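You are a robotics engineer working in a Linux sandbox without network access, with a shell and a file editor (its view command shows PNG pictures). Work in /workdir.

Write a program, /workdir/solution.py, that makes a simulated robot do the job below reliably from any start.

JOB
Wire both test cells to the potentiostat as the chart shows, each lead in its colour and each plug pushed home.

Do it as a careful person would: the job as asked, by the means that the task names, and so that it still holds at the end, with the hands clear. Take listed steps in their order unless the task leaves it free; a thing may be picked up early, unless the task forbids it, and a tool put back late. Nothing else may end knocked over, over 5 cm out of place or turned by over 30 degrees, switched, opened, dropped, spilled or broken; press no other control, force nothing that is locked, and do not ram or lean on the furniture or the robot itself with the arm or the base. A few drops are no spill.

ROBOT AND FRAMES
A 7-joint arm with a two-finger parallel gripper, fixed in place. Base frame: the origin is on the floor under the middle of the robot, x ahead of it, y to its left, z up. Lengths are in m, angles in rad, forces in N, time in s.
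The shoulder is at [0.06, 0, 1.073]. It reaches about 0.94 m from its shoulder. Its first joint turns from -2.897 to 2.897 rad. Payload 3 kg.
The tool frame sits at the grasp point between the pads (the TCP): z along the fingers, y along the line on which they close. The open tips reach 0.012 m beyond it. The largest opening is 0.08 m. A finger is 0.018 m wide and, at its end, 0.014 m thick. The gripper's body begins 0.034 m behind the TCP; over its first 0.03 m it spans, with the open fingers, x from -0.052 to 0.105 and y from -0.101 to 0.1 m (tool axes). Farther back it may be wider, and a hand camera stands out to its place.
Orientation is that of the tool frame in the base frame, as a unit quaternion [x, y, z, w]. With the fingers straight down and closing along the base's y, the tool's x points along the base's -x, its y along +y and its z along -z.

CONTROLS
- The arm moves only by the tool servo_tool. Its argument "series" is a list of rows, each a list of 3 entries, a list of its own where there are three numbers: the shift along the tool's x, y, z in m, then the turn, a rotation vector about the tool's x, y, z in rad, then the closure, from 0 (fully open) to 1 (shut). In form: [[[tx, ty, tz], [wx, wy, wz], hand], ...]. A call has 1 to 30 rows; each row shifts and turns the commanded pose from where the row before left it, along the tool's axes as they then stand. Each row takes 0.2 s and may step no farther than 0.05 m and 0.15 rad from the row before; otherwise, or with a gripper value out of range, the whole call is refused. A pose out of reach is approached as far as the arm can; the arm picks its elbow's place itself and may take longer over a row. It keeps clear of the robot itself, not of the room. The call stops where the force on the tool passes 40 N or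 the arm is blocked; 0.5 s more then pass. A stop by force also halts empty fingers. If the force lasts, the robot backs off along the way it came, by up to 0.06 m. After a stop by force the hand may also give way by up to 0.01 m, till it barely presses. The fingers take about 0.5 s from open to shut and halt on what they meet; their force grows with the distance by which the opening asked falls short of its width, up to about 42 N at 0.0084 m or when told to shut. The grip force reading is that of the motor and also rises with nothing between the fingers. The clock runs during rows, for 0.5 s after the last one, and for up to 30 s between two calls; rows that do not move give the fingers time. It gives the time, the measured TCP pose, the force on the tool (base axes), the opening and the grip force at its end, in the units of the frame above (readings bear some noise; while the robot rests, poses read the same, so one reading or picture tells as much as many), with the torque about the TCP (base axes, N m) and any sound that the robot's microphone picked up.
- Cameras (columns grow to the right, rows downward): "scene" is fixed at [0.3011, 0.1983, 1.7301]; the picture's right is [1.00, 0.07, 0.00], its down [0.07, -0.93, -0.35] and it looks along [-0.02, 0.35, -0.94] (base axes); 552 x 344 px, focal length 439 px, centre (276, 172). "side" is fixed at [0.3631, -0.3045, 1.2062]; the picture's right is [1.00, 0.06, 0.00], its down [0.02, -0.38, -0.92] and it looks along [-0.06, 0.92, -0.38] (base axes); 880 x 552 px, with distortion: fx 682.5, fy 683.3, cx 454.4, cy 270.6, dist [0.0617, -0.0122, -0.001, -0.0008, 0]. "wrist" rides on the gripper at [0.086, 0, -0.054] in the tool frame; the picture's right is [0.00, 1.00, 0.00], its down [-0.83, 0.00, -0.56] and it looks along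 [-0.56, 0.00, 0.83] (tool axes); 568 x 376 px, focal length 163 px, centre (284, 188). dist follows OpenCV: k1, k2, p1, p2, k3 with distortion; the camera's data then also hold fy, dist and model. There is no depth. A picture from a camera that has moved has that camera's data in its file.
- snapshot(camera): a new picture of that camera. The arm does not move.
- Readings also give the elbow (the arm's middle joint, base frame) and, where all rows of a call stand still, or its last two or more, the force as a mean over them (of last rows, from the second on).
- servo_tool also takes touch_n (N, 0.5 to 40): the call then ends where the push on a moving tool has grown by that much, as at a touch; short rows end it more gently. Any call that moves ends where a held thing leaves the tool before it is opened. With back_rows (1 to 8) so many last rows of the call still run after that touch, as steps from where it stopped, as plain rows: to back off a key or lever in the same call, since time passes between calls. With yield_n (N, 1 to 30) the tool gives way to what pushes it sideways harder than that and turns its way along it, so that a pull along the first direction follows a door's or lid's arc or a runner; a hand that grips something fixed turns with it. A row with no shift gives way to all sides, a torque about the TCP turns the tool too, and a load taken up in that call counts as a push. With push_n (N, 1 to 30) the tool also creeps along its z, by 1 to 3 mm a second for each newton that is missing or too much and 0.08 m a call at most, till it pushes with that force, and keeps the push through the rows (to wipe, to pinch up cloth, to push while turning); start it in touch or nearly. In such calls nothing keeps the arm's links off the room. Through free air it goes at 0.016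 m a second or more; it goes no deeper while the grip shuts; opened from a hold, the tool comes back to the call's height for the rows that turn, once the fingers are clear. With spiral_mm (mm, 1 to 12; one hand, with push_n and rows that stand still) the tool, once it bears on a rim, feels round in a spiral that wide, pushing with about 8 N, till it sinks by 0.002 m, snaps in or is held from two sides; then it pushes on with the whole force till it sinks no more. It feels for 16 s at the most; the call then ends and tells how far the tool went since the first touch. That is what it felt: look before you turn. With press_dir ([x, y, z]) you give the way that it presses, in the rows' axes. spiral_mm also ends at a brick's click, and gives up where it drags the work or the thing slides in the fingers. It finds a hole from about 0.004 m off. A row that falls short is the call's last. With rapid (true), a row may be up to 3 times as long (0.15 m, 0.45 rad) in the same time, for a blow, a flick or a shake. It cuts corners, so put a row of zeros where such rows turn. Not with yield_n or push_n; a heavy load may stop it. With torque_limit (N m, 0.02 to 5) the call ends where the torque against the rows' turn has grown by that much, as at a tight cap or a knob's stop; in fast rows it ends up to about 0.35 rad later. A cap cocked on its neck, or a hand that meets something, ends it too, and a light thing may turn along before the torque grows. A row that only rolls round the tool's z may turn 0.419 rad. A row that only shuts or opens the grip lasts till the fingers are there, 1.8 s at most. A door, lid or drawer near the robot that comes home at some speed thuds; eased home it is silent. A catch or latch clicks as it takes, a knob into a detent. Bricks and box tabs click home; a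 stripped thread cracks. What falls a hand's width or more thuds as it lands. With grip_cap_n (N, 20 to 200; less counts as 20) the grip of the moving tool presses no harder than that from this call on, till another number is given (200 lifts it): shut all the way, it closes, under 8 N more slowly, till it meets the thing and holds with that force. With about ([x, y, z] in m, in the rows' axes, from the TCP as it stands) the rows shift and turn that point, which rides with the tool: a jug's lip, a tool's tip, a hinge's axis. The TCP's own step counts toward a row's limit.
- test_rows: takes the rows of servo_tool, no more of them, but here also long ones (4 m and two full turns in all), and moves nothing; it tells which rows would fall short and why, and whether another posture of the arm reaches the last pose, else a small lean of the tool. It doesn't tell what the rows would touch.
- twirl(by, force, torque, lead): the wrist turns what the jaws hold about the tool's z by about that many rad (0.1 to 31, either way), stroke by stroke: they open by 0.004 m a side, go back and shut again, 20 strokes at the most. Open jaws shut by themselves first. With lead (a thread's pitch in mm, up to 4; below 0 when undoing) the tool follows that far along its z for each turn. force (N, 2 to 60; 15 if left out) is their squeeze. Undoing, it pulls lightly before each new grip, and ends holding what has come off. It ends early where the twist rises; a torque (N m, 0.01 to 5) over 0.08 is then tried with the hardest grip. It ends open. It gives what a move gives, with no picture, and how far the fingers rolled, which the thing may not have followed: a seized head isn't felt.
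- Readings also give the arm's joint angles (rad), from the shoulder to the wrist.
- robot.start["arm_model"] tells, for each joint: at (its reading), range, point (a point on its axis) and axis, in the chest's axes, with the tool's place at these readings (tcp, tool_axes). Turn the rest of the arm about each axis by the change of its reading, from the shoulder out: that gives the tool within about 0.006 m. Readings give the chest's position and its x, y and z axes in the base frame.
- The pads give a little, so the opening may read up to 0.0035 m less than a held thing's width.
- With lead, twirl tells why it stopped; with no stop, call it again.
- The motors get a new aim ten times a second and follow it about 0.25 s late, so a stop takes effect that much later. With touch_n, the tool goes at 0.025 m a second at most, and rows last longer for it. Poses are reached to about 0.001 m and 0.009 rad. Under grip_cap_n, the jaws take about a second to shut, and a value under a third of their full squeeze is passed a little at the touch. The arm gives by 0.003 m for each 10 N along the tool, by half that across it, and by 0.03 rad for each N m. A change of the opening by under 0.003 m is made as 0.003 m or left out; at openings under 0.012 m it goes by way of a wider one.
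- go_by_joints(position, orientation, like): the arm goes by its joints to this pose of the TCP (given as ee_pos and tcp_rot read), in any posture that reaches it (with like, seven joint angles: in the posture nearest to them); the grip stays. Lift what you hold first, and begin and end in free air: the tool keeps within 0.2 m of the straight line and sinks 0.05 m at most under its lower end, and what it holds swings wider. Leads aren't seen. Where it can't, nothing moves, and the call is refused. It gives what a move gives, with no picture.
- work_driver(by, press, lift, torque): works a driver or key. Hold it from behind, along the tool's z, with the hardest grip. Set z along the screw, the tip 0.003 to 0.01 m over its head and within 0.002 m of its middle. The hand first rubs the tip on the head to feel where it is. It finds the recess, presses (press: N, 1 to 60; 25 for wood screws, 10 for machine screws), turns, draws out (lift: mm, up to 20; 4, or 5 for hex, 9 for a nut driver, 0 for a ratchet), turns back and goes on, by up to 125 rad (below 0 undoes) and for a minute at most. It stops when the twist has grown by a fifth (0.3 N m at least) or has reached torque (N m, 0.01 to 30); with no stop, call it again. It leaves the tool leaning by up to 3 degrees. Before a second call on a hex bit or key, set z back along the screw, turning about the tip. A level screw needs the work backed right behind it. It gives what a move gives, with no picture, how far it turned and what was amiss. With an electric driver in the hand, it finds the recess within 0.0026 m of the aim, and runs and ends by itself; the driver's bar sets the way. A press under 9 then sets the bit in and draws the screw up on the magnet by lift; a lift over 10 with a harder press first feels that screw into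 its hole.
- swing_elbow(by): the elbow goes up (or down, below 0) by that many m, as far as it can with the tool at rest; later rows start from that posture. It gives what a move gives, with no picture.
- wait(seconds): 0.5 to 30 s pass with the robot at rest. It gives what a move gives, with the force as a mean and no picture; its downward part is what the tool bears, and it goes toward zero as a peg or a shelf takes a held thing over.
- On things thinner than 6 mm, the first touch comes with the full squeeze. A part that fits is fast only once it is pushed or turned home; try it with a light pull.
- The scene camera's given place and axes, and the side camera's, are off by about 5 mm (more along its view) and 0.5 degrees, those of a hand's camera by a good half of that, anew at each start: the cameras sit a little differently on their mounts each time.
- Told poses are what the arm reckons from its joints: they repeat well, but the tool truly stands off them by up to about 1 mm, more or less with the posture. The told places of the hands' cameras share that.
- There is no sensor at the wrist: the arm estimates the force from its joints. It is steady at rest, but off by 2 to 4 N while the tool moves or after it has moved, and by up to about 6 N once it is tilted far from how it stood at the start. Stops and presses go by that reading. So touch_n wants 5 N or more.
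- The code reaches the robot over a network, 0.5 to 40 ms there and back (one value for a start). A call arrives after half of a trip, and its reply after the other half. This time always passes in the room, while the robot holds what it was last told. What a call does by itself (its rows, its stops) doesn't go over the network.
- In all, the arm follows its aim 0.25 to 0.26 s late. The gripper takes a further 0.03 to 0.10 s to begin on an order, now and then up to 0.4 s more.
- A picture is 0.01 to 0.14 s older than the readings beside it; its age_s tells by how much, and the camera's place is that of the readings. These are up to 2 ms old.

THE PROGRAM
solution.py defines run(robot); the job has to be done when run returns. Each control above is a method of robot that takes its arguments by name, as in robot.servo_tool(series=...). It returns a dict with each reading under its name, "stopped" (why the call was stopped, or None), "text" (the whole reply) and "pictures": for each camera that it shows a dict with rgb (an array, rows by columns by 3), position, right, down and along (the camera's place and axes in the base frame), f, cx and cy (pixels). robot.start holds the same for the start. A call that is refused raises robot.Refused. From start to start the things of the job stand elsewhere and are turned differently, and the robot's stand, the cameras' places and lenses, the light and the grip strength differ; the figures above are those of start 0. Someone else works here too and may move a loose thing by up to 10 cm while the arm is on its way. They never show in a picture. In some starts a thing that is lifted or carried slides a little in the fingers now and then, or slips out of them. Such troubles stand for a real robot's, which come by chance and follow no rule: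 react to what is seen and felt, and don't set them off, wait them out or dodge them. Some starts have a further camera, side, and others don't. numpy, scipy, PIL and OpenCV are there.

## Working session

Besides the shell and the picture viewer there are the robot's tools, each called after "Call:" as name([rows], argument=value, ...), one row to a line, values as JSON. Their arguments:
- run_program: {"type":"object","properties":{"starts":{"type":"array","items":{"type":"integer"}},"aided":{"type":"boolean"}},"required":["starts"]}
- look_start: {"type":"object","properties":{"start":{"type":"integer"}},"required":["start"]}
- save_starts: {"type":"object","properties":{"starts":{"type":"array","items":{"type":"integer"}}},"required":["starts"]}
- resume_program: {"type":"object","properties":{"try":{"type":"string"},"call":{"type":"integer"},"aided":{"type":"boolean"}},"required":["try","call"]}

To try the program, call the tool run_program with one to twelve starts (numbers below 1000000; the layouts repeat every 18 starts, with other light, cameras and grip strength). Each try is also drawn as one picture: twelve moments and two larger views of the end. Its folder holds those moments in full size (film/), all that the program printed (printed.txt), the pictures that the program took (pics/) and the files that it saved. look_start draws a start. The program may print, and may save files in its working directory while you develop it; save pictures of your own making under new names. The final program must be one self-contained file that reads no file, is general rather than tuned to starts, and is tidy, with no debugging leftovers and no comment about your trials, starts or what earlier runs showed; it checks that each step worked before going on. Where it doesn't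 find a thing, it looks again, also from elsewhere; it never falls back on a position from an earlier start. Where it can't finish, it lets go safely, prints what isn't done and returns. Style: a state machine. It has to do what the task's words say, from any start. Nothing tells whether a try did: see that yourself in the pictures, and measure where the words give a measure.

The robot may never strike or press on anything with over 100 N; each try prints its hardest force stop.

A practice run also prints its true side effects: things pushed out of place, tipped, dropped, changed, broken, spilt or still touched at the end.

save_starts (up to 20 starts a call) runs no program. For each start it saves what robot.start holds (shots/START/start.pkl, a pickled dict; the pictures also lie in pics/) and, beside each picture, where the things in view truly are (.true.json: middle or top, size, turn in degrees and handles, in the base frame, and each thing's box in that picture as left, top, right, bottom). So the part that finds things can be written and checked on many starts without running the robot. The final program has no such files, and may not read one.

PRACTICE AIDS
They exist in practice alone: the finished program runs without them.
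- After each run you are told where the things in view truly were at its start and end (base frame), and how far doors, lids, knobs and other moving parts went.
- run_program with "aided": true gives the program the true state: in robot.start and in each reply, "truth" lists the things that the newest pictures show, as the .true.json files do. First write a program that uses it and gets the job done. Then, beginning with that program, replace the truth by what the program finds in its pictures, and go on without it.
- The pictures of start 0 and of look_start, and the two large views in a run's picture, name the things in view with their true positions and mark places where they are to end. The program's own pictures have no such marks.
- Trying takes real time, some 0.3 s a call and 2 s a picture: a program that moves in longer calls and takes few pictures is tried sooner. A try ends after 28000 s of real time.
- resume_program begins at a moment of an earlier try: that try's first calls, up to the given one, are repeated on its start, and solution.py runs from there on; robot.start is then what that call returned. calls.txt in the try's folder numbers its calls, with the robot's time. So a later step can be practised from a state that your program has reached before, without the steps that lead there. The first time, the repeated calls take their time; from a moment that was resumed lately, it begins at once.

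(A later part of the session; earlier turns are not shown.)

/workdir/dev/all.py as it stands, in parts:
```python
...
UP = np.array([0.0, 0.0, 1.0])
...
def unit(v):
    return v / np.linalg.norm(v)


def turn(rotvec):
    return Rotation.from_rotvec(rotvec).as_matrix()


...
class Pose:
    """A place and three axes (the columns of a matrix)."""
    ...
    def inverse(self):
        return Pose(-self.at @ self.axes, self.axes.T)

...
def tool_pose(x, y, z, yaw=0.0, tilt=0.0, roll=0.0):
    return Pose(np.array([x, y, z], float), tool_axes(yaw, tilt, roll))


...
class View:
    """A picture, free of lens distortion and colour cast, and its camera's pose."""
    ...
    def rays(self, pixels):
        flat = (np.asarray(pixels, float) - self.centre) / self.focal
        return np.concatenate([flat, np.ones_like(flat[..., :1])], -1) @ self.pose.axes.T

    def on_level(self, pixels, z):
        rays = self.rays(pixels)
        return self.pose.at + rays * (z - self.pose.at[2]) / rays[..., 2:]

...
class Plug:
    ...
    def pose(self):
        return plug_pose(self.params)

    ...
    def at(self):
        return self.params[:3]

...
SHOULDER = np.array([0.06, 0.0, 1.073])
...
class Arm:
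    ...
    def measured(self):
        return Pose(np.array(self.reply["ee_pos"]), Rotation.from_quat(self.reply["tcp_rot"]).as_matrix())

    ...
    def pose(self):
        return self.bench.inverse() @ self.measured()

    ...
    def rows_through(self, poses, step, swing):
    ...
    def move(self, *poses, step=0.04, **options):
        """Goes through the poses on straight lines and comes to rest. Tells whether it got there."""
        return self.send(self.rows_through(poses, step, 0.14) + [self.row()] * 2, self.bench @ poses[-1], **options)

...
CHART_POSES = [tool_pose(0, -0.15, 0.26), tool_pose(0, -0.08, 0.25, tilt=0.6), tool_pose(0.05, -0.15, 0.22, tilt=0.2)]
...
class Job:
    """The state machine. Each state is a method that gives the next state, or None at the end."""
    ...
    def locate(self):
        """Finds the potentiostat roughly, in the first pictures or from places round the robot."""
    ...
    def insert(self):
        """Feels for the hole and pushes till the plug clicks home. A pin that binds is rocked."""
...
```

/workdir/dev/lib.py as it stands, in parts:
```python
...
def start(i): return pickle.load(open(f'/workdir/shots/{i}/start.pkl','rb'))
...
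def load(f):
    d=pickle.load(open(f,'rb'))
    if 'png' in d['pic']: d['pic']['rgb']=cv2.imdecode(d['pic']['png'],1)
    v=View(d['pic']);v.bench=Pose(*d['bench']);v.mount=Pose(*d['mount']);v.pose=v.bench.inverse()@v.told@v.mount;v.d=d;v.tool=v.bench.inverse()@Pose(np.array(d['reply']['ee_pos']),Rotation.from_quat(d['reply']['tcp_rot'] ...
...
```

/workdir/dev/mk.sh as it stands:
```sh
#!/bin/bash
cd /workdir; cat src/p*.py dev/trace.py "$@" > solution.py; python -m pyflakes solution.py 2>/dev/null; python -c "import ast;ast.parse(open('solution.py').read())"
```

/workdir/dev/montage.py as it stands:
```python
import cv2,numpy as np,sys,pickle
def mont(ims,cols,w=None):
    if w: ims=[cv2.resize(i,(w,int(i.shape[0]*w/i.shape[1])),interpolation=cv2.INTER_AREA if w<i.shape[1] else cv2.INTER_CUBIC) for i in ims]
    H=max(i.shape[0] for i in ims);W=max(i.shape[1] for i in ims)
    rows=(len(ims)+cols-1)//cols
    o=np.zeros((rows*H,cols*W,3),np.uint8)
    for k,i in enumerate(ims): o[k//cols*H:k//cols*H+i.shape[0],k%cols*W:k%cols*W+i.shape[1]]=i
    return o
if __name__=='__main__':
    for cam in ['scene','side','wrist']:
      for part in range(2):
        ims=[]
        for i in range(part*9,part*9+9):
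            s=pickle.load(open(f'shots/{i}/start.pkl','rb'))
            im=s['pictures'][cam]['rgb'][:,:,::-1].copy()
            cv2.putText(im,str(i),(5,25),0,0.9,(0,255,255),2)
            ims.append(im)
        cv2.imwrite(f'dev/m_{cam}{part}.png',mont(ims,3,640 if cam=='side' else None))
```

Call:
run_program(starts=[215,317,340,311], aided=true)

```text
start 215: the program ran to its end; ended at 4 s after 4 calls; force stops 0; side effects: none; picture: runs/025_start215/film.png
truly, at the start (base frame, m): green lead middle [-0.047, 0.545, 0.739]; green plug middle [0.045, 0.609, 0.743], turned -71.0 degrees; green plug middle [0.064, 0.552, 0.743], turned -71.0 degrees; blue lead middle [0.101, 0.502, 0.739]; blue plug middle [0.173, 0.588, 0.743], turned -56.0 degrees; blue plug middle [0.207, 0.539, 0.743], turned -56.0 degrees; red lead middle [-0.097, 0.715, 0.739]; red plug middle [-0.006, 0.781, 0.743], turned -70.0 degrees; red plug middle [0.015, 0.724, 0.743], turned -70.0 degrees; green lead middle [0.358, 0.246, 0.739]; green plug middle [0.396, 0.352, 0.743], turned -36.0 degrees; green plug middle [0.445, 0.317, 0.743], turned -36.0 degrees; blue lead middle [0.24, 0.407, 0.739]; blue plug middle [0.257, 0.517, 0.743], turned -27.0 degrees; blue plug middle [0.312, 0.493, 0.743], turned -24.0 degrees; red lead middle [0.227, 0.353, 0.74]
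truly, at the end (base frame, m): green lead middle [-0.047, 0.545, 0.739]; green plug middle [0.045, 0.609, 0.743], turned -71.0 degrees; green plug middle [0.064, 0.552, 0.743], turned -71.0 degrees; blue lead middle [0.101, 0.502, 0.739]; blue plug middle [0.173, 0.588, 0.743], turned -56.0 degrees; blue plug middle [0.207, 0.539, 0.743], turned -56.0 degrees; red lead middle [-0.097, 0.715, 0.739]; red plug middle [-0.006, 0.781, 0.743], turned -70.0 degrees; red plug middle [0.015, 0.724, 0.743], turned -70.0 degrees; green lead middle [0.358, 0.246, 0.739]; green plug middle [0.396, 0.352, 0.743], turned -36.0 degrees; green plug middle [0.445, 0.317, 0.743], turned -36.0 degrees; blue lead middle [0.24, 0.407, 0.739]; blue plug middle [0.257, 0.517, 0.743], turned -27.0 degrees; blue plug middle [0.312, 0.493, 0.743], turned -24.0 degrees; red lead middle [0.227, 0.353, 0.74]
start None [-0.1873, 0.3742, 1.093] [1.061, -0.586, 0.96, 2.327, 0.503, 1.223, 1.747] [-0.0652, -0.0849, 1.362] []
test would fall short: row 1 (row 1: the arm would meet the robot's body; short by 0.273 m and 0.541 rad;
swung None [-0.1874, 0.3742, 1.093] [1.061, -0.586, 0.96, 2.327, 0.503, 1.223, 1.747] [-0.0652, -0.0849, 1.362] ['out of reach, approached as far as the arm can: row 1']
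test would fall short: row 1 (row 1: the arm would meet the robot's body; short by 0.273 m and 0.541 rad;
False
moved None [-0.0671, 0.4098, 1.0608] [0.218, -1.538, 1.093, 2.34, 1.199, 1.883, 0.695] [-0.263, 0.0039, 1.1211] ["out of reach, approached as far as the arm can: row 4 (row 4: the arm would meet the robot's body; short by 0.03 m and 0.052 rad)"]

start 317: the program ran to its end; ended at 4 s after 4 calls; force stops 0; side effects: none; picture: runs/025_start317/film.png
truly, at the start (base frame, m): green lead middle [0.068, 0.526, 0.739]; green plug middle [0.118, 0.626, 0.743], turned -42.0 degrees; green plug middle [0.163, 0.586, 0.743], turned -42.0 degrees; blue lead middle [0.162, 0.446, 0.739]; blue plug middle [0.2, 0.551, 0.743], turned -36.0 degrees; blue plug middle [0.249, 0.516, 0.743], turned -36.0 degrees; red lead middle [-0.093, 0.554, 0.738]; red plug middle [-0.029, 0.646, 0.743], turned -50.0 degrees; red plug middle [0.01, 0.6, 0.743], turned -50.0 degrees; green lead middle [0.329, 0.177, 0.739]; green plug middle [0.402, 0.262, 0.743], turned -56.0 degrees; green plug middle [0.435, 0.212, 0.743], turned -56.0 degrees; blue lead middle [0.229, 0.333, 0.739]; blue plug middle [0.257, 0.441, 0.743], turned -30.0 degrees; blue plug middle [0.309, 0.411, 0.743], turned -30.0 degrees; red lead middle [0.267, 0.258, 0.739]
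truly, at the end (base frame, m): green lead middle [0.068, 0.526, 0.739]; green plug middle [0.118, 0.626, 0.743], turned -42.0 degrees; green plug middle [0.163, 0.586, 0.743], turned -42.0 degrees; blue lead middle [0.162, 0.446, 0.739]; blue plug middle [0.2, 0.551, 0.743], turned -36.0 degrees; blue plug middle [0.249, 0.516, 0.743], turned -36.0 degrees; red lead middle [-0.093, 0.554, 0.738]; red plug middle [-0.029, 0.646, 0.743], turned -50.0 degrees; red plug middle [0.01, 0.6, 0.743], turned -50.0 degrees; green lead middle [0.329, 0.177, 0.739]; green plug middle [0.402, 0.262, 0.743], turned -56.0 degrees; green plug middle [0.435, 0.212, 0.743], turned -56.0 degrees; blue lead middle [0.229, 0.333, 0.739]; blue plug middle [0.257, 0.441, 0.743], turned -30.0 degrees; blue plug middle [0.309, 0.411, 0.743], turned -30.0 degrees; red lead middle [0.267, 0.258, 0.739]
start None [-0.142, 0.3617, 1.1189] [0.97, -0.778, 0.897, 2.36, 0.593, 1.374, 1.567] [-0.0981, -0.1169, 1.334] []
test would fall short: row 1 (row 1: the arm would meet the robot's body; short by 0.311 m and 0.593 rad;
swung None [-0.1422, 0.3617, 1.1188] [1.065, -0.707, 0.84, 2.368, 0.522, 1.326, 1.63] [-0.0729, -0.1129, 1.3489] ['out of reach, approached as far as the arm can: row 1']
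test would fall short: row 1 (row 1: the arm would meet the robot's body; short by 0.311 m and 0.593 rad;
False
moved None [-0.0593, 0.3817, 1.0894] [0.255, -1.527, 1.004, 2.372, 1.112, 1.922, 0.75] [-0.2611, -0.0109, 1.1311] ["out of reach, approached as far as the arm can: row 3 (row 3: the arm would meet the robot's body; short by 0.03 m and 0.052 rad)"]

start 340: the program ran to its end; ended at 4 s after 4 calls; force stops 0; side effects: none; picture: runs/025_start340/film.png
truly, at the start (base frame, m): green lead middle [0.035, 0.484, 0.739]; green plug middle [0.067, 0.592, 0.743], turned -33.0 degrees; green plug middle [0.118, 0.559, 0.743], turned -33.0 degrees; blue lead middle [0.147, 0.501, 0.739]; blue plug middle [0.178, 0.609, 0.743], turned -32.0 degrees; blue plug middle [0.229, 0.578, 0.743], turned -32.0 degrees; red lead middle [0.022, 0.611, 0.739]; red plug middle [0.028, 0.723, 0.743], turned -19.0 degrees; red plug middle [0.085, 0.704, 0.743], turned -19.0 degrees; green lead middle [0.382, 0.173, 0.74]; green plug middle [0.442, 0.269, 0.743], turned -48.0 degrees; green plug middle [0.482, 0.222, 0.743], turned -48.0 degrees; blue lead middle [0.171, 0.398, 0.739]; blue plug middle [0.271, 0.449, 0.743], turned -78.0 degrees; blue plug middle [0.283, 0.39, 0.743], turned -78.0 degrees; red lead middle [0.374, 0.267, 0.739]
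truly, at the end (base frame, m): green lead middle [0.035, 0.484, 0.739]; green plug middle [0.067, 0.592, 0.743], turned -33.0 degrees; green plug middle [0.118, 0.559, 0.743], turned -33.0 degrees; blue lead middle [0.147, 0.501, 0.739]; blue plug middle [0.178, 0.609, 0.743], turned -32.0 degrees; blue plug middle [0.229, 0.578, 0.743], turned -32.0 degrees; red lead middle [0.022, 0.611, 0.739]; red plug middle [0.028, 0.723, 0.743], turned -19.0 degrees; red plug middle [0.085, 0.704, 0.743], turned -19.0 degrees; green lead middle [0.382, 0.173, 0.74]; green plug middle [0.442, 0.269, 0.743], turned -48.0 degrees; green plug middle [0.482, 0.222, 0.743], turned -48.0 degrees; blue lead middle [0.171, 0.398, 0.739]; blue plug middle [0.271, 0.449, 0.743], turned -78.0 degrees; blue plug middle [0.283, 0.39, 0.743], turned -78.0 degrees; red lead middle [0.374, 0.267, 0.739]
start None [-0.0992, 0.4757, 1.0482] [0.906, -0.195, 0.956, 2.257, 0.188, 1.007, 1.752] [-0.002, 0.0299, 1.392] []
test every row is in reach
swung None [-0.0993, 0.4756, 1.0482] [0.906, -0.195, 0.956, 2.257, 0.188, 1.007, 1.752] [-0.002, 0.0299, 1.392] ['out of reach, approached as far as the arm can: row 1']
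test every row is in reach
True
moved None [0.2187, 0.4541, 0.996] [0.744, -0.113, 0.489, 2.395, 0.075, 0.848, 0.394] [0.0611, 0.0529, 1.3949] []

start 311: the program ran to its end; ended at 6 s after 6 calls; force stops 0; side effects: none; picture: runs/025_start311/film.png
truly, at the start (base frame, m): green lead middle [0.108, 0.573, 0.739]; green plug middle [0.201, 0.635, 0.743], turned -72.0 degrees; green plug middle [0.219, 0.578, 0.743], turned -72.0 degrees; blue lead middle [0.231, 0.488, 0.739]; blue plug middle [0.306, 0.572, 0.743], turned -57.0 degrees; blue plug middle [0.339, 0.521, 0.743], turned -57.0 degrees; red lead middle [0.05, 0.666, 0.739]; red plug middle [0.102, 0.766, 0.743], turned -43.0 degrees; red plug middle [0.146, 0.725, 0.743], turned -43.0 degrees; green lead middle [0.477, 0.196, 0.739]; green plug middle [0.544, 0.286, 0.743], turned -53.0 degrees; green plug middle [0.581, 0.238, 0.743], turned -52.0 degrees; blue lead middle [0.325, 0.345, 0.739]; blue plug middle [0.345, 0.456, 0.743], turned -25.0 degrees; blue plug middle [0.399, 0.43, 0.743], turned -28.0 degrees; red lead middle [0.412, 0.328, 0.739]
truly, at the end (base frame, m): green lead middle [0.108, 0.573, 0.739]; green plug middle [0.201, 0.635, 0.743], turned -72.0 degrees; green plug middle [0.219, 0.578, 0.743], turned -72.0 degrees; blue lead middle [0.231, 0.488, 0.739]; blue plug middle [0.306, 0.572, 0.743], turned -57.0 degrees; blue plug middle [0.339, 0.521, 0.743], turned -57.0 degrees; red lead middle [0.05, 0.666, 0.739]; red plug middle [0.102, 0.766, 0.743], turned -43.0 degrees; red plug middle [0.146, 0.725, 0.743], turned -43.0 degrees; green lead middle [0.477, 0.196, 0.739]; green plug middle [0.544, 0.286, 0.743], turned -53.0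 degrees; green plug middle [0.581, 0.238, 0.743], turned -52.0 degrees; blue lead middle [0.325, 0.345, 0.739]; blue plug middle [0.345, 0.456, 0.743], turned -25.0 degrees; blue plug middle [0.399, 0.43, 0.743], turned -28.0 degrees; red lead middle [0.412, 0.328, 0.739]
start None [0.3499, 0.3833, 1.0724] [0.623, -0.26, 0.288, 2.368, 0.093, 0.929, -0.07] [0.042, 0.016, 1.3991] []
test every row is in reach
swung None [0.3498, 0.3833, 1.0725] [0.623, -0.262, 0.288, 2.368, 0.093, 0.929, -0.07] [0.042, 0.016, 1.3991] ['out of reach, approached as far as the arm can: row 1']
test every row is in reach
True
moved None [0.2893, 0.4519, 0.9938] [0.668, -0.028, 0.431, 2.316, 0.017, 0.846, 0.304] [0.0901, 0.068, 1.3911] []
```

```bash
cd /workdir; cat > dev/probe.py <<'EOF'

def run(robot):
    job = Job(robot)
    arm = job.arm
    def show(t): print(t, arm.reply['stopped'], arm.reply['ee_pos'], arm.reply['joint angles'], arm.reply['elbow'], [l for l in arm.reply['text'].splitlines() if ':' not in l or 'reach' in l or 'elbow' in l[1:]])
    job.locate()
    here = arm.measured(); out = unit((here.at - SHOULDER) * [1, 1, 0]); side = np.cross(UP, out)
    res = []
    for o, s, u in itertools.product((0, 0.06, 0.12, 0.2), (0, 0.1, -0.1), (0, 0.1, 0.2, -0.06)):
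        via = arm.bench.inverse() @ Pose(here.at + o * out + s * side + u * UP, here.axes)
        t = robot.test_rows(series=arm.rows_through([via, CHART_POSES[0]], 1.0, 2.0))['text']
        res.append(f"{o},{s},{u}:{'ok' if 'every' in t else t[18:23]}")
    print(' '.join(res))
    target = arm.bench @ CHART_POSES[0]
    x, y, _ = target.at - SHOULDER
    upright = [float(np.arctan2(y, x)), 0.3, 0.0, 2.1, 0.0, 0.8, arm.reply["joint angles"][6]]
    try:
        arm.reply = robot.go_by_joints(position=target.at.tolist(), orientation=Rotation.from_matrix(target.axes).as_quat().tolist(), like=upright)
        show('joints')
    except robot.Refused as e:
        print('refused', e)
EOF
dev/mk.sh dev/probe.py
```

```text
(no output)
```

Call:
run_program(starts=[215,317], aided=true)

```text
start 215: the program ran to its end; ended at 1 s after 49 calls; force stops 0; side effects: none; picture: runs/026_start215/film.png
truly, at the start (base frame, m): green lead middle [-0.047, 0.545, 0.739]; green plug middle [0.045, 0.609, 0.743], turned -71.0 degrees; green plug middle [0.064, 0.552, 0.743], turned -71.0 degrees; blue lead middle [0.101, 0.502, 0.739]; blue plug middle [0.173, 0.588, 0.743], turned -56.0 degrees; blue plug middle [0.207, 0.539, 0.743], turned -56.0 degrees; red lead middle [-0.097, 0.715, 0.739]; red plug middle [-0.006, 0.781, 0.743], turned -70.0 degrees; red plug middle [0.015, 0.724, 0.743], turned -70.0 degrees; green lead middle [0.358, 0.246, 0.739]; green plug middle [0.396, 0.352, 0.743], turned -36.0 degrees; green plug middle [0.445, 0.317, 0.743], turned -36.0 degrees; blue lead middle [0.24, 0.407, 0.739]; blue plug middle [0.257, 0.517, 0.743], turned -27.0 degrees; blue plug middle [0.312, 0.493, 0.743], turned -24.0 degrees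; red lead middle [0.227, 0.353, 0.74]
truly, at the end (base frame, m): green lead middle [-0.047, 0.545, 0.739]; green plug middle [0.045, 0.609, 0.743], turned -71.0 degrees; green plug middle [0.064, 0.552, 0.743], turned -71.0 degrees; blue lead middle [0.101, 0.502, 0.739]; blue plug middle [0.173, 0.588, 0.743], turned -56.0 degrees; blue plug middle [0.207, 0.539, 0.743], turned -56.0 degrees; red lead middle [-0.097, 0.715, 0.739]; red plug middle [-0.006, 0.781, 0.743], turned -70.0 degrees; red plug middle [0.015, 0.724, 0.743], turned -70.0 degrees; green lead middle [0.358, 0.246, 0.739]; green plug middle [0.396, 0.352, 0.743], turned -36.0 degrees; green plug middle [0.445, 0.317, 0.743], turned -36.0 degrees; blue lead middle [0.24, 0.407, 0.739]; blue plug middle [0.257, 0.517, 0.743], turned -27.0 degrees; blue plug middle [0.312, 0.493, 0.743], turned -24.0 degrees; red lead middle [0.227, 0.353, 0.74]
0,0,0:row 2 0,0,0.1:row 2 0,0,0.2:row 1 0,0,-0.06:row 2 0,0.1,0:row 2 0,0.1,0.1:row 2 0,0.1,0.2:row 1 0,0.1,-0.06:row 2 0,-0.1,0:row 2 0,-0.1,0.1:row 2 0,-0.1,0.2:row 1 0,-0.1,-0.06:row 2 0.06,0,0:row 2 0.06,0,0.1:row 2 0.06,0,0.2:row 2 0.06,0,-0.06:row 2 0.06,0.1,0:row 2 0.06,0.1,0.1:row 2 0.06,0.1,0.2:row 2 0.06,0.1,-0.06:row 2 0.06,-0.1,0:row 2 0.06,-0.1,0.1:row 2 0.06,-0.1,0.2:row 1 0.06,-0.1,-0.06:row 2 0.12,0,0:row 2 0.12,0,0.1:row 2 0.12,0,0.2:row 2 0.12,0,-0.06:row 2 0.12,0.1,0:row 2 0.12,0.1,0.1:row 2 0.12,0.1,0.2:row 2 0.12,0.1,-0.06:row 2 0.12,-0.1,0:row 2 0.12,-0.1,0.1:row 2 0.12,-0.1,0.2:row 1 0.12,-0.1,-0.06:row 2 0.2,0,0:row 2 0.2,0,0.1:row 1 0.2,0,0.2:row 1 0.2,0,-0.06:row 2 0.2,0.1,0:row 2 0.2,0.1,0.1:row 2 0.2,0.1,0.2:row 1 0.2,0.1,-0.06:row 2 0.2,-0.1,0:row 1 0.2,-0.1,0.1:row 1 0.2,-0.1,0.2:row 1 0.2,-0.1,-0.06:row 1
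refused it found no way there; nothing moved

start 317: the program ran to its end; ended at 1 s after 49 calls; force stops 0; side effects: none; picture: runs/026_start317/film.png
truly, at the start (base frame, m): green lead middle [0.068, 0.526, 0.739]; green plug middle [0.118, 0.626, 0.743], turned -42.0 degrees; green plug middle [0.163, 0.586, 0.743], turned -42.0 degrees; blue lead middle [0.162, 0.446, 0.739]; blue plug middle [0.2, 0.551, 0.743], turned -36.0 degrees; blue plug middle [0.249, 0.516, 0.743], turned -36.0 degrees; red lead middle [-0.093, 0.554, 0.738]; red plug middle [-0.029, 0.646, 0.743], turned -50.0 degrees; red plug middle [0.01, 0.6, 0.743], turned -50.0 degrees; green lead middle [0.329, 0.177, 0.739]; green plug middle [0.402, 0.262, 0.743], turned -56.0 degrees; green plug middle [0.435, 0.212, 0.743], turned -56.0 degrees; blue lead middle [0.229, 0.333, 0.739]; blue plug middle [0.257, 0.441, 0.743], turned -30.0 degrees; blue plug middle [0.309, 0.411, 0.743], turned -30.0 degrees; red lead middle [0.267, 0.258, 0.739]
truly, at the end (base frame, m): green lead middle [0.068, 0.526, 0.739]; green plug middle [0.118, 0.626, 0.743], turned -42.0 degrees; green plug middle [0.163, 0.586, 0.743], turned -42.0 degrees; blue lead middle [0.162, 0.446, 0.739]; blue plug middle [0.2, 0.551, 0.743], turned -36.0 degrees; blue plug middle [0.249, 0.516, 0.743], turned -36.0 degrees; red lead middle [-0.093, 0.554, 0.738]; red plug middle [-0.029, 0.646, 0.743], turned -50.0 degrees; red plug middle [0.01, 0.6, 0.743], turned -50.0 degrees; green lead middle [0.329, 0.177, 0.739]; green plug middle [0.402, 0.262, 0.743], turned -56.0 degrees; green plug middle [0.435, 0.212, 0.743], turned -56.0 degrees; blue lead middle [0.229, 0.333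, 0.739]; blue plug middle [0.257, 0.441, 0.743], turned -30.0 degrees; blue plug middle [0.309, 0.411, 0.743], turned -30.0 degrees; red lead middle [0.267, 0.258, 0.739]
0,0,0:row 2 0,0,0.1:row 2 0,0,0.2:row 1 0,0,-0.06:row 2 0,0.1,0:row 2 0,0.1,0.1:row 1 0,0.1,0.2:row 1 0,0.1,-0.06:row 2 0,-0.1,0:row 1 0,-0.1,0.1:row 1 0,-0.1,0.2:row 1 0,-0.1,-0.06:row 1 0.06,0,0:row 2 0.06,0,0.1:row 2 0.06,0,0.2:row 1 0.06,0,-0.06:row 2 0.06,0.1,0:row 2 0.06,0.1,0.1:row 2 0.06,0.1,0.2:row 1 0.06,0.1,-0.06:row 2 0.06,-0.1,0:row 2 0.06,-0.1,0.1:row 2 0.06,-0.1,0.2:row 1 0.06,-0.1,-0.06:row 2 0.12,0,0:row 2 0.12,0,0.1:row 2 0.12,0,0.2:row 1 0.12,0,-0.06:row 2 0.12,0.1,0:row 2 0.12,0.1,0.1:row 2 0.12,0.1,0.2:row 2 0.12,0.1,-0.06:row 2 0.12,-0.1,0:row 2 0.12,-0.1,0.1:row 1 0.12,-0.1,0.2:row 1 0.12,-0.1,-0.06:row 2 0.2,0,0:row 2 0.2,0,0.1:row 1 0.2,0,0.2:row 1 0.2,0,-0.06:row 2 0.2,0.1,0:row 2 0.2,0.1,0.1:row 2 0.2,0.1,0.2:row 1 0.2,0.1,-0.06:row 2 0.2,-0.1,0:row 1 0.2,-0.1,0.1:row 1 0.2,-0.1,0.2:row 1 0.2,-0.1,-0.06:row 1
refused it found no way there; nothing moved
```

```bash
cd /workdir; cat > dev/fk.py <<'EOF'
from lib import *
def fk(model,q):
    P=np.array(model['point'],float);A=np.array(model['axis'],float);P=np.r_[P,[model['tcp']]];T=np.array(model['tool_axes']).T
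    for k in range(7):
        R=turn(A[k]*(q[k]-model['at'][k]));P[k+1:]=(P[k+1:]-P[k])@R.T+P[k];A[k+1:]=A[k+1:]@R.T;T=R@T
    return P+[0,0,1.073],A,T
if __name__=='__main__':
    m=start(215)['arm_model']
    for q in ([1.061,-0.586,0.96,2.327,0.503,1.223,1.747],[0.218,-1.538,1.091,2.342,1.201,1.883,0.691],[0.077,-1.723,1.042,2.339,1.306,2.053,0.565],[0.97,-0.778,0.897,2.36,0.593,1.374,1.567],[1.065,-0.707,0.84,2.368,0.522,1.326,1.63],[0.255,-1.527,1.004,2.372,1.112,1.922,0.75],[1.79,-0.05,0.27,2.2,0.02,0.99,2.05],[0.906,-0.195,0.956,2.257,0.188,1.007,1.752],[0.76,-0.4,0.92,2.41,0.37,1.02,1.44],[1.29,-0.35,0.56,2.54,0.24,0.92,1.69]):
        P,A,T=fk(m,q);print(P[3],P[4]-0.384*A[4],P[4],P[7], 'fore at y=.18',P[4]+(0.18-P[4,1])/A[4,1]*A[4])
EOF
cd dev; python fk.py; python - <<'EOF'
import cv2,numpy as np
ims=[cv2.imread(f'/workdir/runs/{r}/film/{f}') for r,f in (('025_start215','00_0s.png'),('025_start215','11_4s.png'),('025_start317','00_0s.png'),('025_start317','11_4s.png'))]
print([i.shape for i in ims])
ims=[cv2.resize(i,(828,516)) for i in ims]
cv2.imwrite('/workdir/dev/a.png',np.vstack([np.hstack(ims[:2]),np.hstack(ims[2:])]))
EOF
```

```text
[-0.065  -0.0852  1.3625] [-0.1085 -0.0679  1.4304] [-0.1719  0.2875  1.2995] [-0.1875  0.3741  1.0925] fore at y=.18 [-0.1528  0.18    1.3391]
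[-0.263   0.0034  1.1214] [-0.3309  0.0406  1.1499] [-0.1184  0.3378  1.2681] [-0.0674  0.4099  1.0613] fore at y=.18 [-0.2312  0.18    1.2053]
[-0.2632  0.0465  1.0662] [-0.3298  0.091   1.0858] [-0.1063  0.3474  1.264 ] [-0.0495  0.4148  1.0571] fore at y=.18 [-0.2522  0.18    1.1476]
[-0.0978 -0.1163  1.3343] [-0.1439 -0.1026  1.4013] [-0.1421  0.2739  1.3256] [-0.1416  0.3616  1.1185] fore at y=.18 [-0.1426  0.18    1.3444]
[-0.0729 -0.1132  1.3491] [-0.115  -0.0985  1.4184] [-0.1373  0.2736  1.3259] [-0.1427  0.3618  1.1191] fore at y=.18 [-0.1317  0.18    1.3492]
[-0.2612 -0.0118  1.1311] [-0.3279  0.0224  1.1654] [-0.1121  0.3116  1.2966] [-0.0597  0.3818  1.0895] fore at y=.18 [-0.2103  0.18    1.2369]
[0.0248 0.0573 1.3926] [0.0027 0.0968 1.4615] [-0.1456  0.3816  1.2508] [-0.1867  0.4594  1.0438] fore at y=.18 [-0.0406  0.18    1.4   ]
[-0.002   0.0301  1.3923] [-0.025   0.07    1.4607] [-0.0832  0.3891  1.2552] [-0.0989  0.4756  1.0482] fore at y=.18 [-0.045   0.18    1.3898]
[-0.041  -0.0055  1.3835] [-0.0654  0.0387  1.4488] [-0.0216  0.3619  1.2461] [-0.0095  0.4481  1.0387] fore at y=.18 [-0.0462  0.18    1.3602]
[ 0.0061 -0.0289  1.3938] [-0.018   0.0177  1.4574] [-0.0509  0.3202  1.2232] [-0.0613  0.4066  1.0158] fore at y=.18 [-0.0357  0.18    1.3318]
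[(400, 640, 3), (400, 640, 3), (400, 640, 3), (400, 640, 3)]
```

View /workdir/dev/a.png

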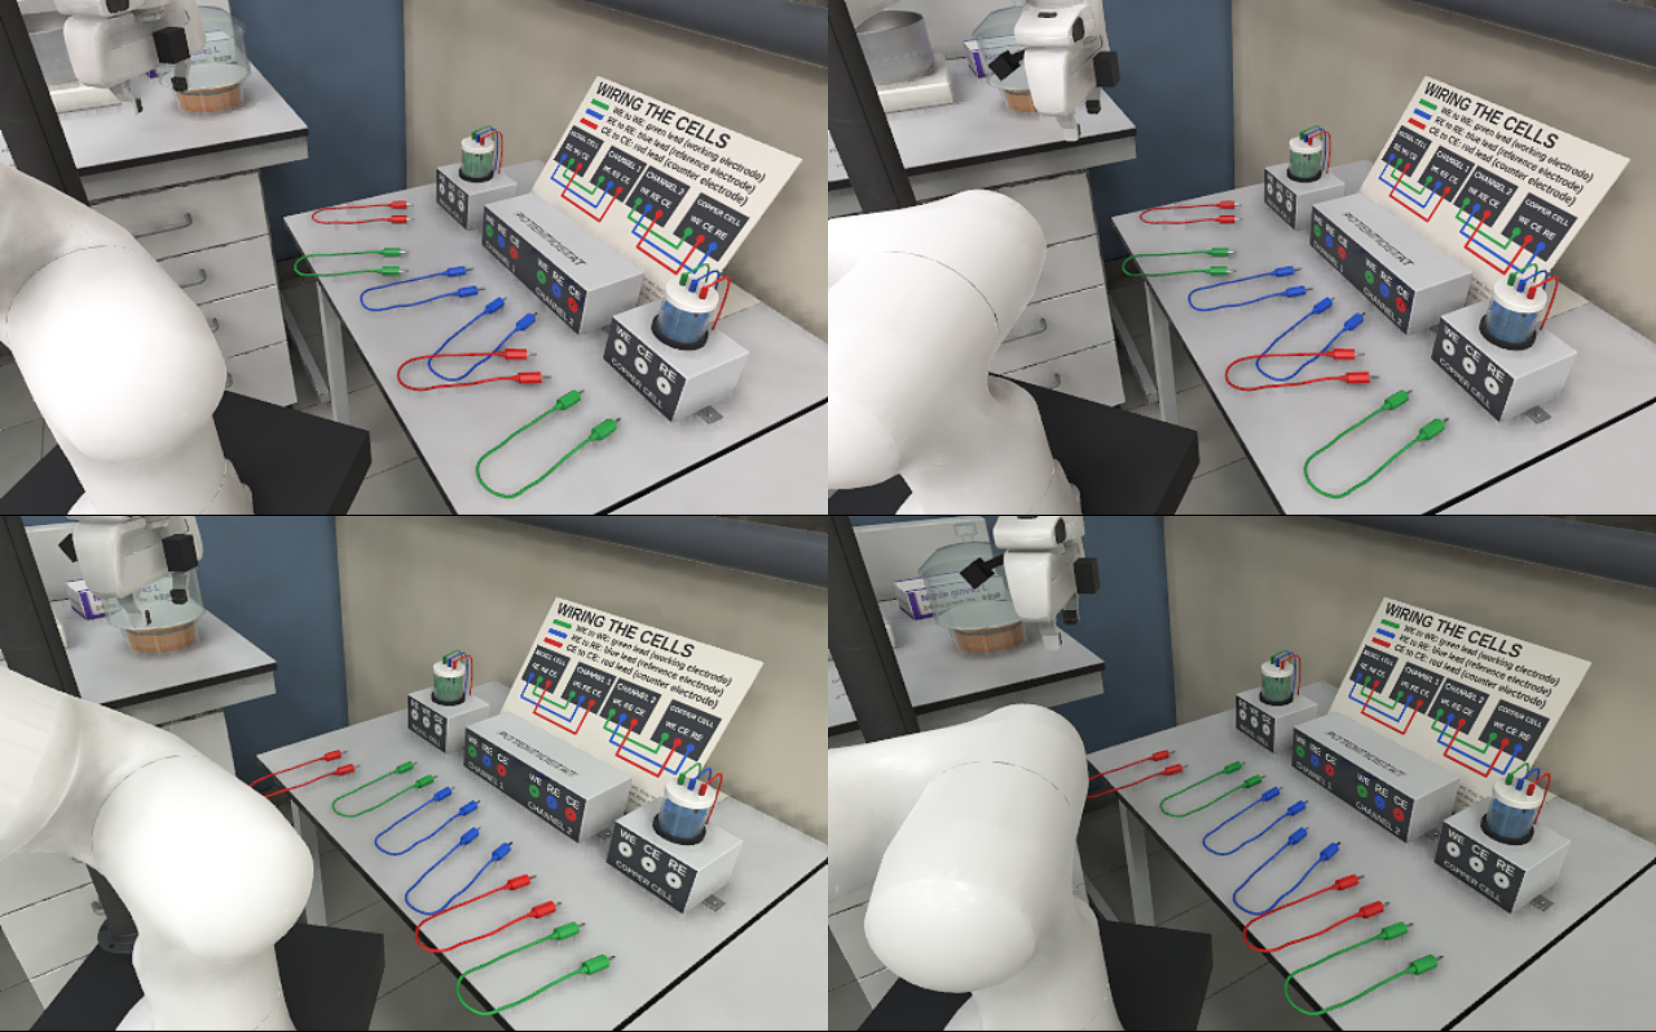

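```bash
cd /workdir; python - <<'EOF'
import cv2,numpy as np
ims=[cv2.resize(cv2.imread(f'/workdir/shots/{i}/pics/000_wrist.png'),None,fx=1.5,fy=1.5) for i in [215,317,11,357]]
cv2.imwrite('/workdir/dev/a.png',np.vstack([np.hstack(ims[:2]),np.hstack(ims[2:])]))
ims=[cv2.resize(cv2.imread(f'/workdir/shots/{i}/pics/000_{c}.png'),(414,258)) for i in range(18) for c in ('scene','side')]
cv2.imwrite('/workdir/dev/b.png',np.vstack([np.hstack(ims[i:i+4]) for i in range(0,24,4)]))
EOF
```

```text
(no output)
```

View /workdir/dev/a.png

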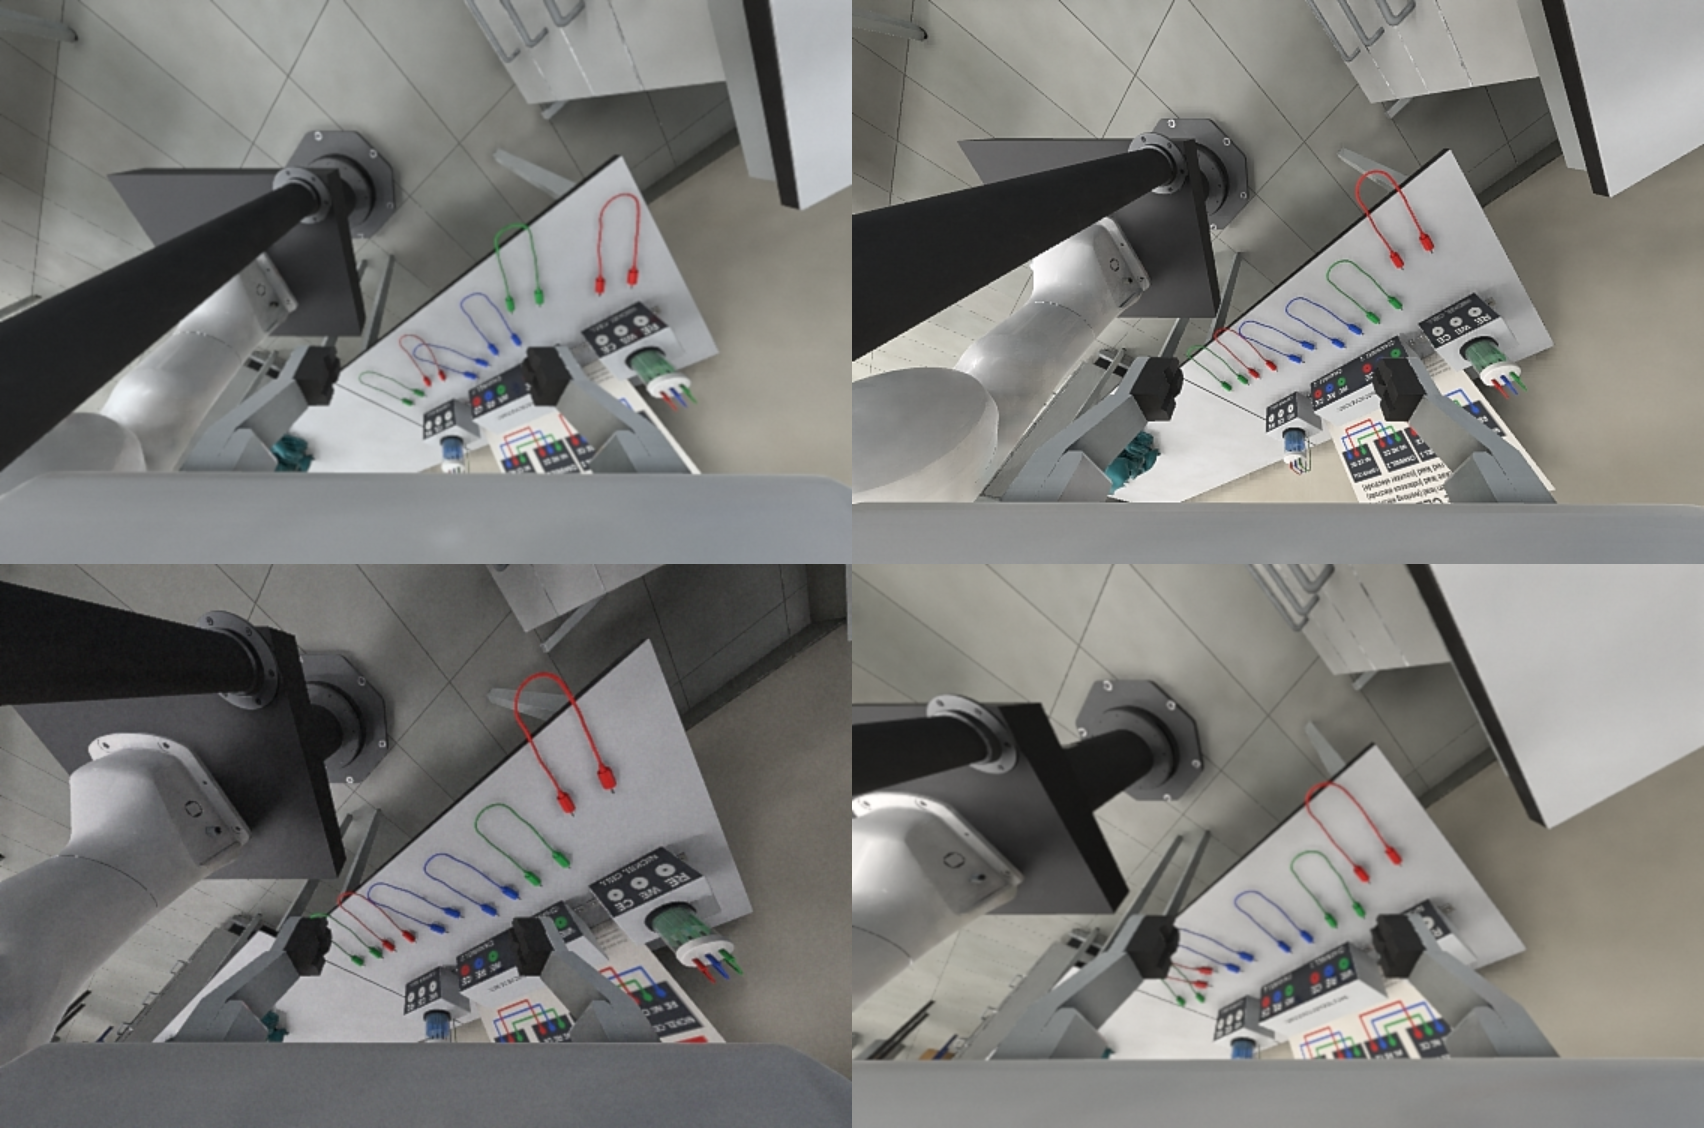

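```bash
cd /workdir; cat > dev/probe.py <<'EOF'

def run(robot):
    job = Job(robot)
    arm = job.arm
    def show(t): print(t, arm.reply['stopped'], arm.reply['ee_pos'], arm.reply['joint angles'], arm.reply['elbow'], [l for l in arm.reply['text'].splitlines() if ':' not in l or 'reach' in l or 'elbow' in l[1:]])
    # camera looks back at the post: fingers tilted away from it, camera ahead
    for at, yaw, tilt in (((0.45, 0.0, 1.3), -1.57, 0.0), ((0.45, 0.0, 1.35), -0.5, 0.0), ((0.45, 0.0, 1.35), 0.6, 0.0), ((0.42, 0.05, 1.4), 1.3, 0.6), ((0.4, 0.05, 1.45), 1.3, 1.0)):
        print(arm.move(tool_pose(*at, yaw, tilt))); show('moved')
        robot.snapshot(camera='wrist')
EOF
dev/mk.sh dev/probe.py
```

```text
(no output)
```

Call:
run_program(starts=[2], aided=true)

```text
start 2: the program ran to its end; ended at 12 s after 10 calls; force stops 0; side effects: none; picture: runs/027_start2/film.png
truly, at the start (base frame, m): green lead middle [0.107, 0.601, 0.739]; green plug middle [0.191, 0.673, 0.743], turned -66.0 degrees; green plug middle [0.218, 0.62, 0.743], turned -66.0 degrees; blue lead middle [0.272, 0.508, 0.739]; blue plug middle [0.293, 0.617, 0.743], turned -25.0 degrees; blue plug middle [0.342, 0.595, 0.743], turned -26.0 degrees; red lead middle [0.098, 0.671, 0.74]; red plug middle [0.135, 0.777, 0.743], turned -35.0 degrees; red plug middle [0.184, 0.742, 0.743], turned -36.0 degrees; green lead middle [0.364, 0.266, 0.739]; green plug middle [0.447, 0.342, 0.743], turned -63.0 degrees; green plug middle [0.474, 0.289, 0.743], turned -63.0 degrees; blue lead middle [0.318, 0.452, 0.74]; blue plug middle [0.416, 0.505, 0.743], turned -75.0 degrees; blue plug middle [0.426, 0.465, 0.743], turned -70.0 degrees; red lead middle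 [0.475, 0.319, 0.745]
truly, at the end (base frame, m): green lead middle [0.107, 0.601, 0.739]; green plug middle [0.191, 0.673, 0.743], turned -66.0 degrees; green plug middle [0.218, 0.62, 0.743], turned -66.0 degrees; blue lead middle [0.272, 0.508, 0.739]; blue plug middle [0.293, 0.617, 0.743], turned -25.0 degrees; blue plug middle [0.342, 0.595, 0.743], turned -26.0 degrees; red lead middle [0.098, 0.671, 0.74]; red plug middle [0.135, 0.777, 0.743], turned -35.0 degrees; red plug middle [0.184, 0.742, 0.743], turned -36.0 degrees; green lead middle [0.364, 0.266, 0.739]; green plug middle [0.447, 0.342, 0.743], turned -63.0 degrees; green plug middle [0.474, 0.289, 0.743], turned -63.0 degrees; blue lead middle [0.318, 0.452, 0.74]; blue plug middle [0.416, 0.505, 0.743], turned -75.0 degrees; blue plug middle [0.426, 0.465, 0.743], turned -70.0 degrees; red lead middle [0.475, 0.319, 0.745]
True
moved None [0.4494, -0.0009, 1.2993] [0.302, -0.499, -0.213, 1.967, -0.101, 1.663, 0.105] [-0.0121, -0.0409, 1.3891] []
True
moved None [0.4499, 0.0001, 1.3497] [0.55, -0.475, -0.372, 1.784, -0.166, 1.798, -0.895] [0.0113, -0.065, 1.3891] []
True
moved None [0.4499, -0.0007, 1.3498] [0.801, -0.527, -0.52, 1.773, -0.262, 1.831, -1.899] [0.0222, -0.098, 1.3819] []
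True
moved None [0.4197, 0.0498, 1.4002] [0.976, -0.026, -0.955, 1.187, 0.26, 2.534, -2.67] [0.1381, -0.005, 1.3899] []
True
moved None [0.4001, 0.0496, 1.4495] [0.365, 0.356, -0.808, 0.745, 1.014, 3.11, -2.416] [0.2339, 0.003, 1.3489] []
```

```bash
cd /workdir; ls runs/027_start2/pics; python - <<'EOF'
import cv2,numpy as np,glob
fs=sorted(glob.glob('/workdir/runs/027_start2/pics/*_wrist.png'))
ims=[cv2.imread(f) for f in fs]
cv2.imwrite('/workdir/dev/a.png',np.vstack([np.hstack(ims[:3]),np.hstack(ims[3:6])]))
EOF
```

```text
000_scene.json
000_scene.png
000_side.json
000_side.png
000_wrist.json
000_wrist.png
002_wrist.json
002_wrist.png
005_wrist.json
005_wrist.png
007_wrist.json
007_wrist.png
009_wrist.json
009_wrist.png
012_wrist.json
012_wrist.png
```

View /workdir/dev/a.png

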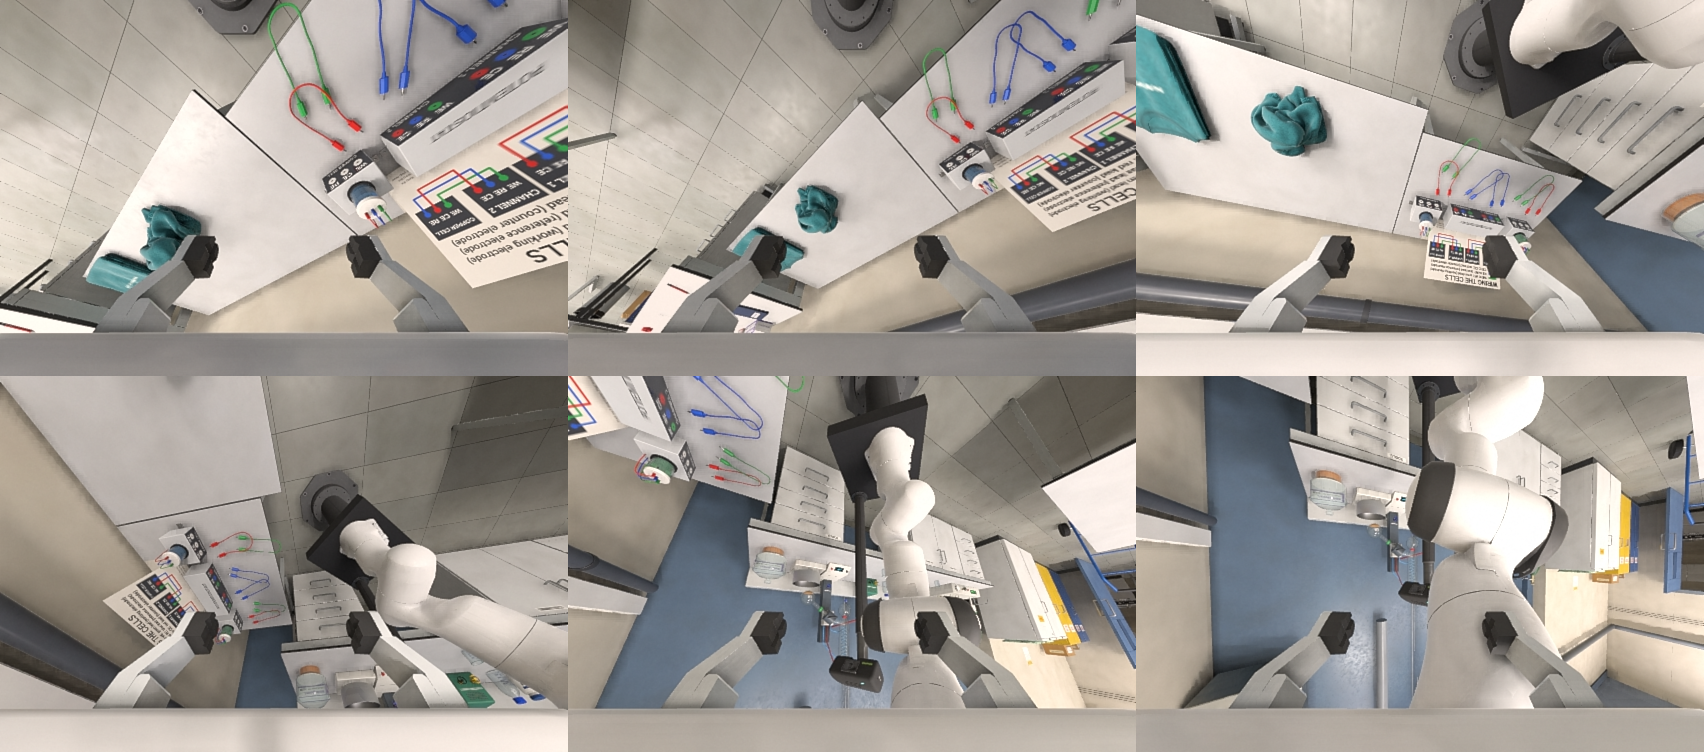

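```bash
cd /workdir; python - <<'EOF'
import sys,json; sys.path.insert(0,'/workdir/dev')
from lib import *
def V(n):
    d=json.load(open(f'runs/027_start2/pics/{n}_wrist.json'));d['rgb']=cv2.imread(f'runs/027_start2/pics/{n}_wrist.png')[...,::-1];return View(d)
a,b=V('009'),V('012')
print(a.on_level([292,121.],0.73))
for v,px in ((a,[289,296.]),(a,[263,290]),(a,[314,305]),(a,[290,282]),(a,[288,312]),(b,[279,217.])):
    r=v.rays(np.array(px,float));t=(-0.165-v.pose.at[0])/r[0];print(px,v.pose.at+t*r)
im=cv2.resize(cv2.rotate(cv2.imread('runs/027_start2/pics/009_wrist.png')[90:340,170:400],cv2.ROTATE_180),None,fx=4,fy=4,interpolation=cv2.INTER_CUBIC);cv2.imwrite('dev/a.png',im)
EOF
```

```text
[-0.1708  0.1649  0.73  ]
[289, 296.0] [-0.165   0.1908  1.5505]
[263, 290] [-0.165   0.2941  1.5368]
[314, 305] [-0.165   0.1012  1.572 ]
[290, 282] [-0.165   0.1863  1.5052]
[288, 312] [-0.165   0.1951  1.5995]
[279, 217.0] [-0.165   0.2268  1.5463]
```

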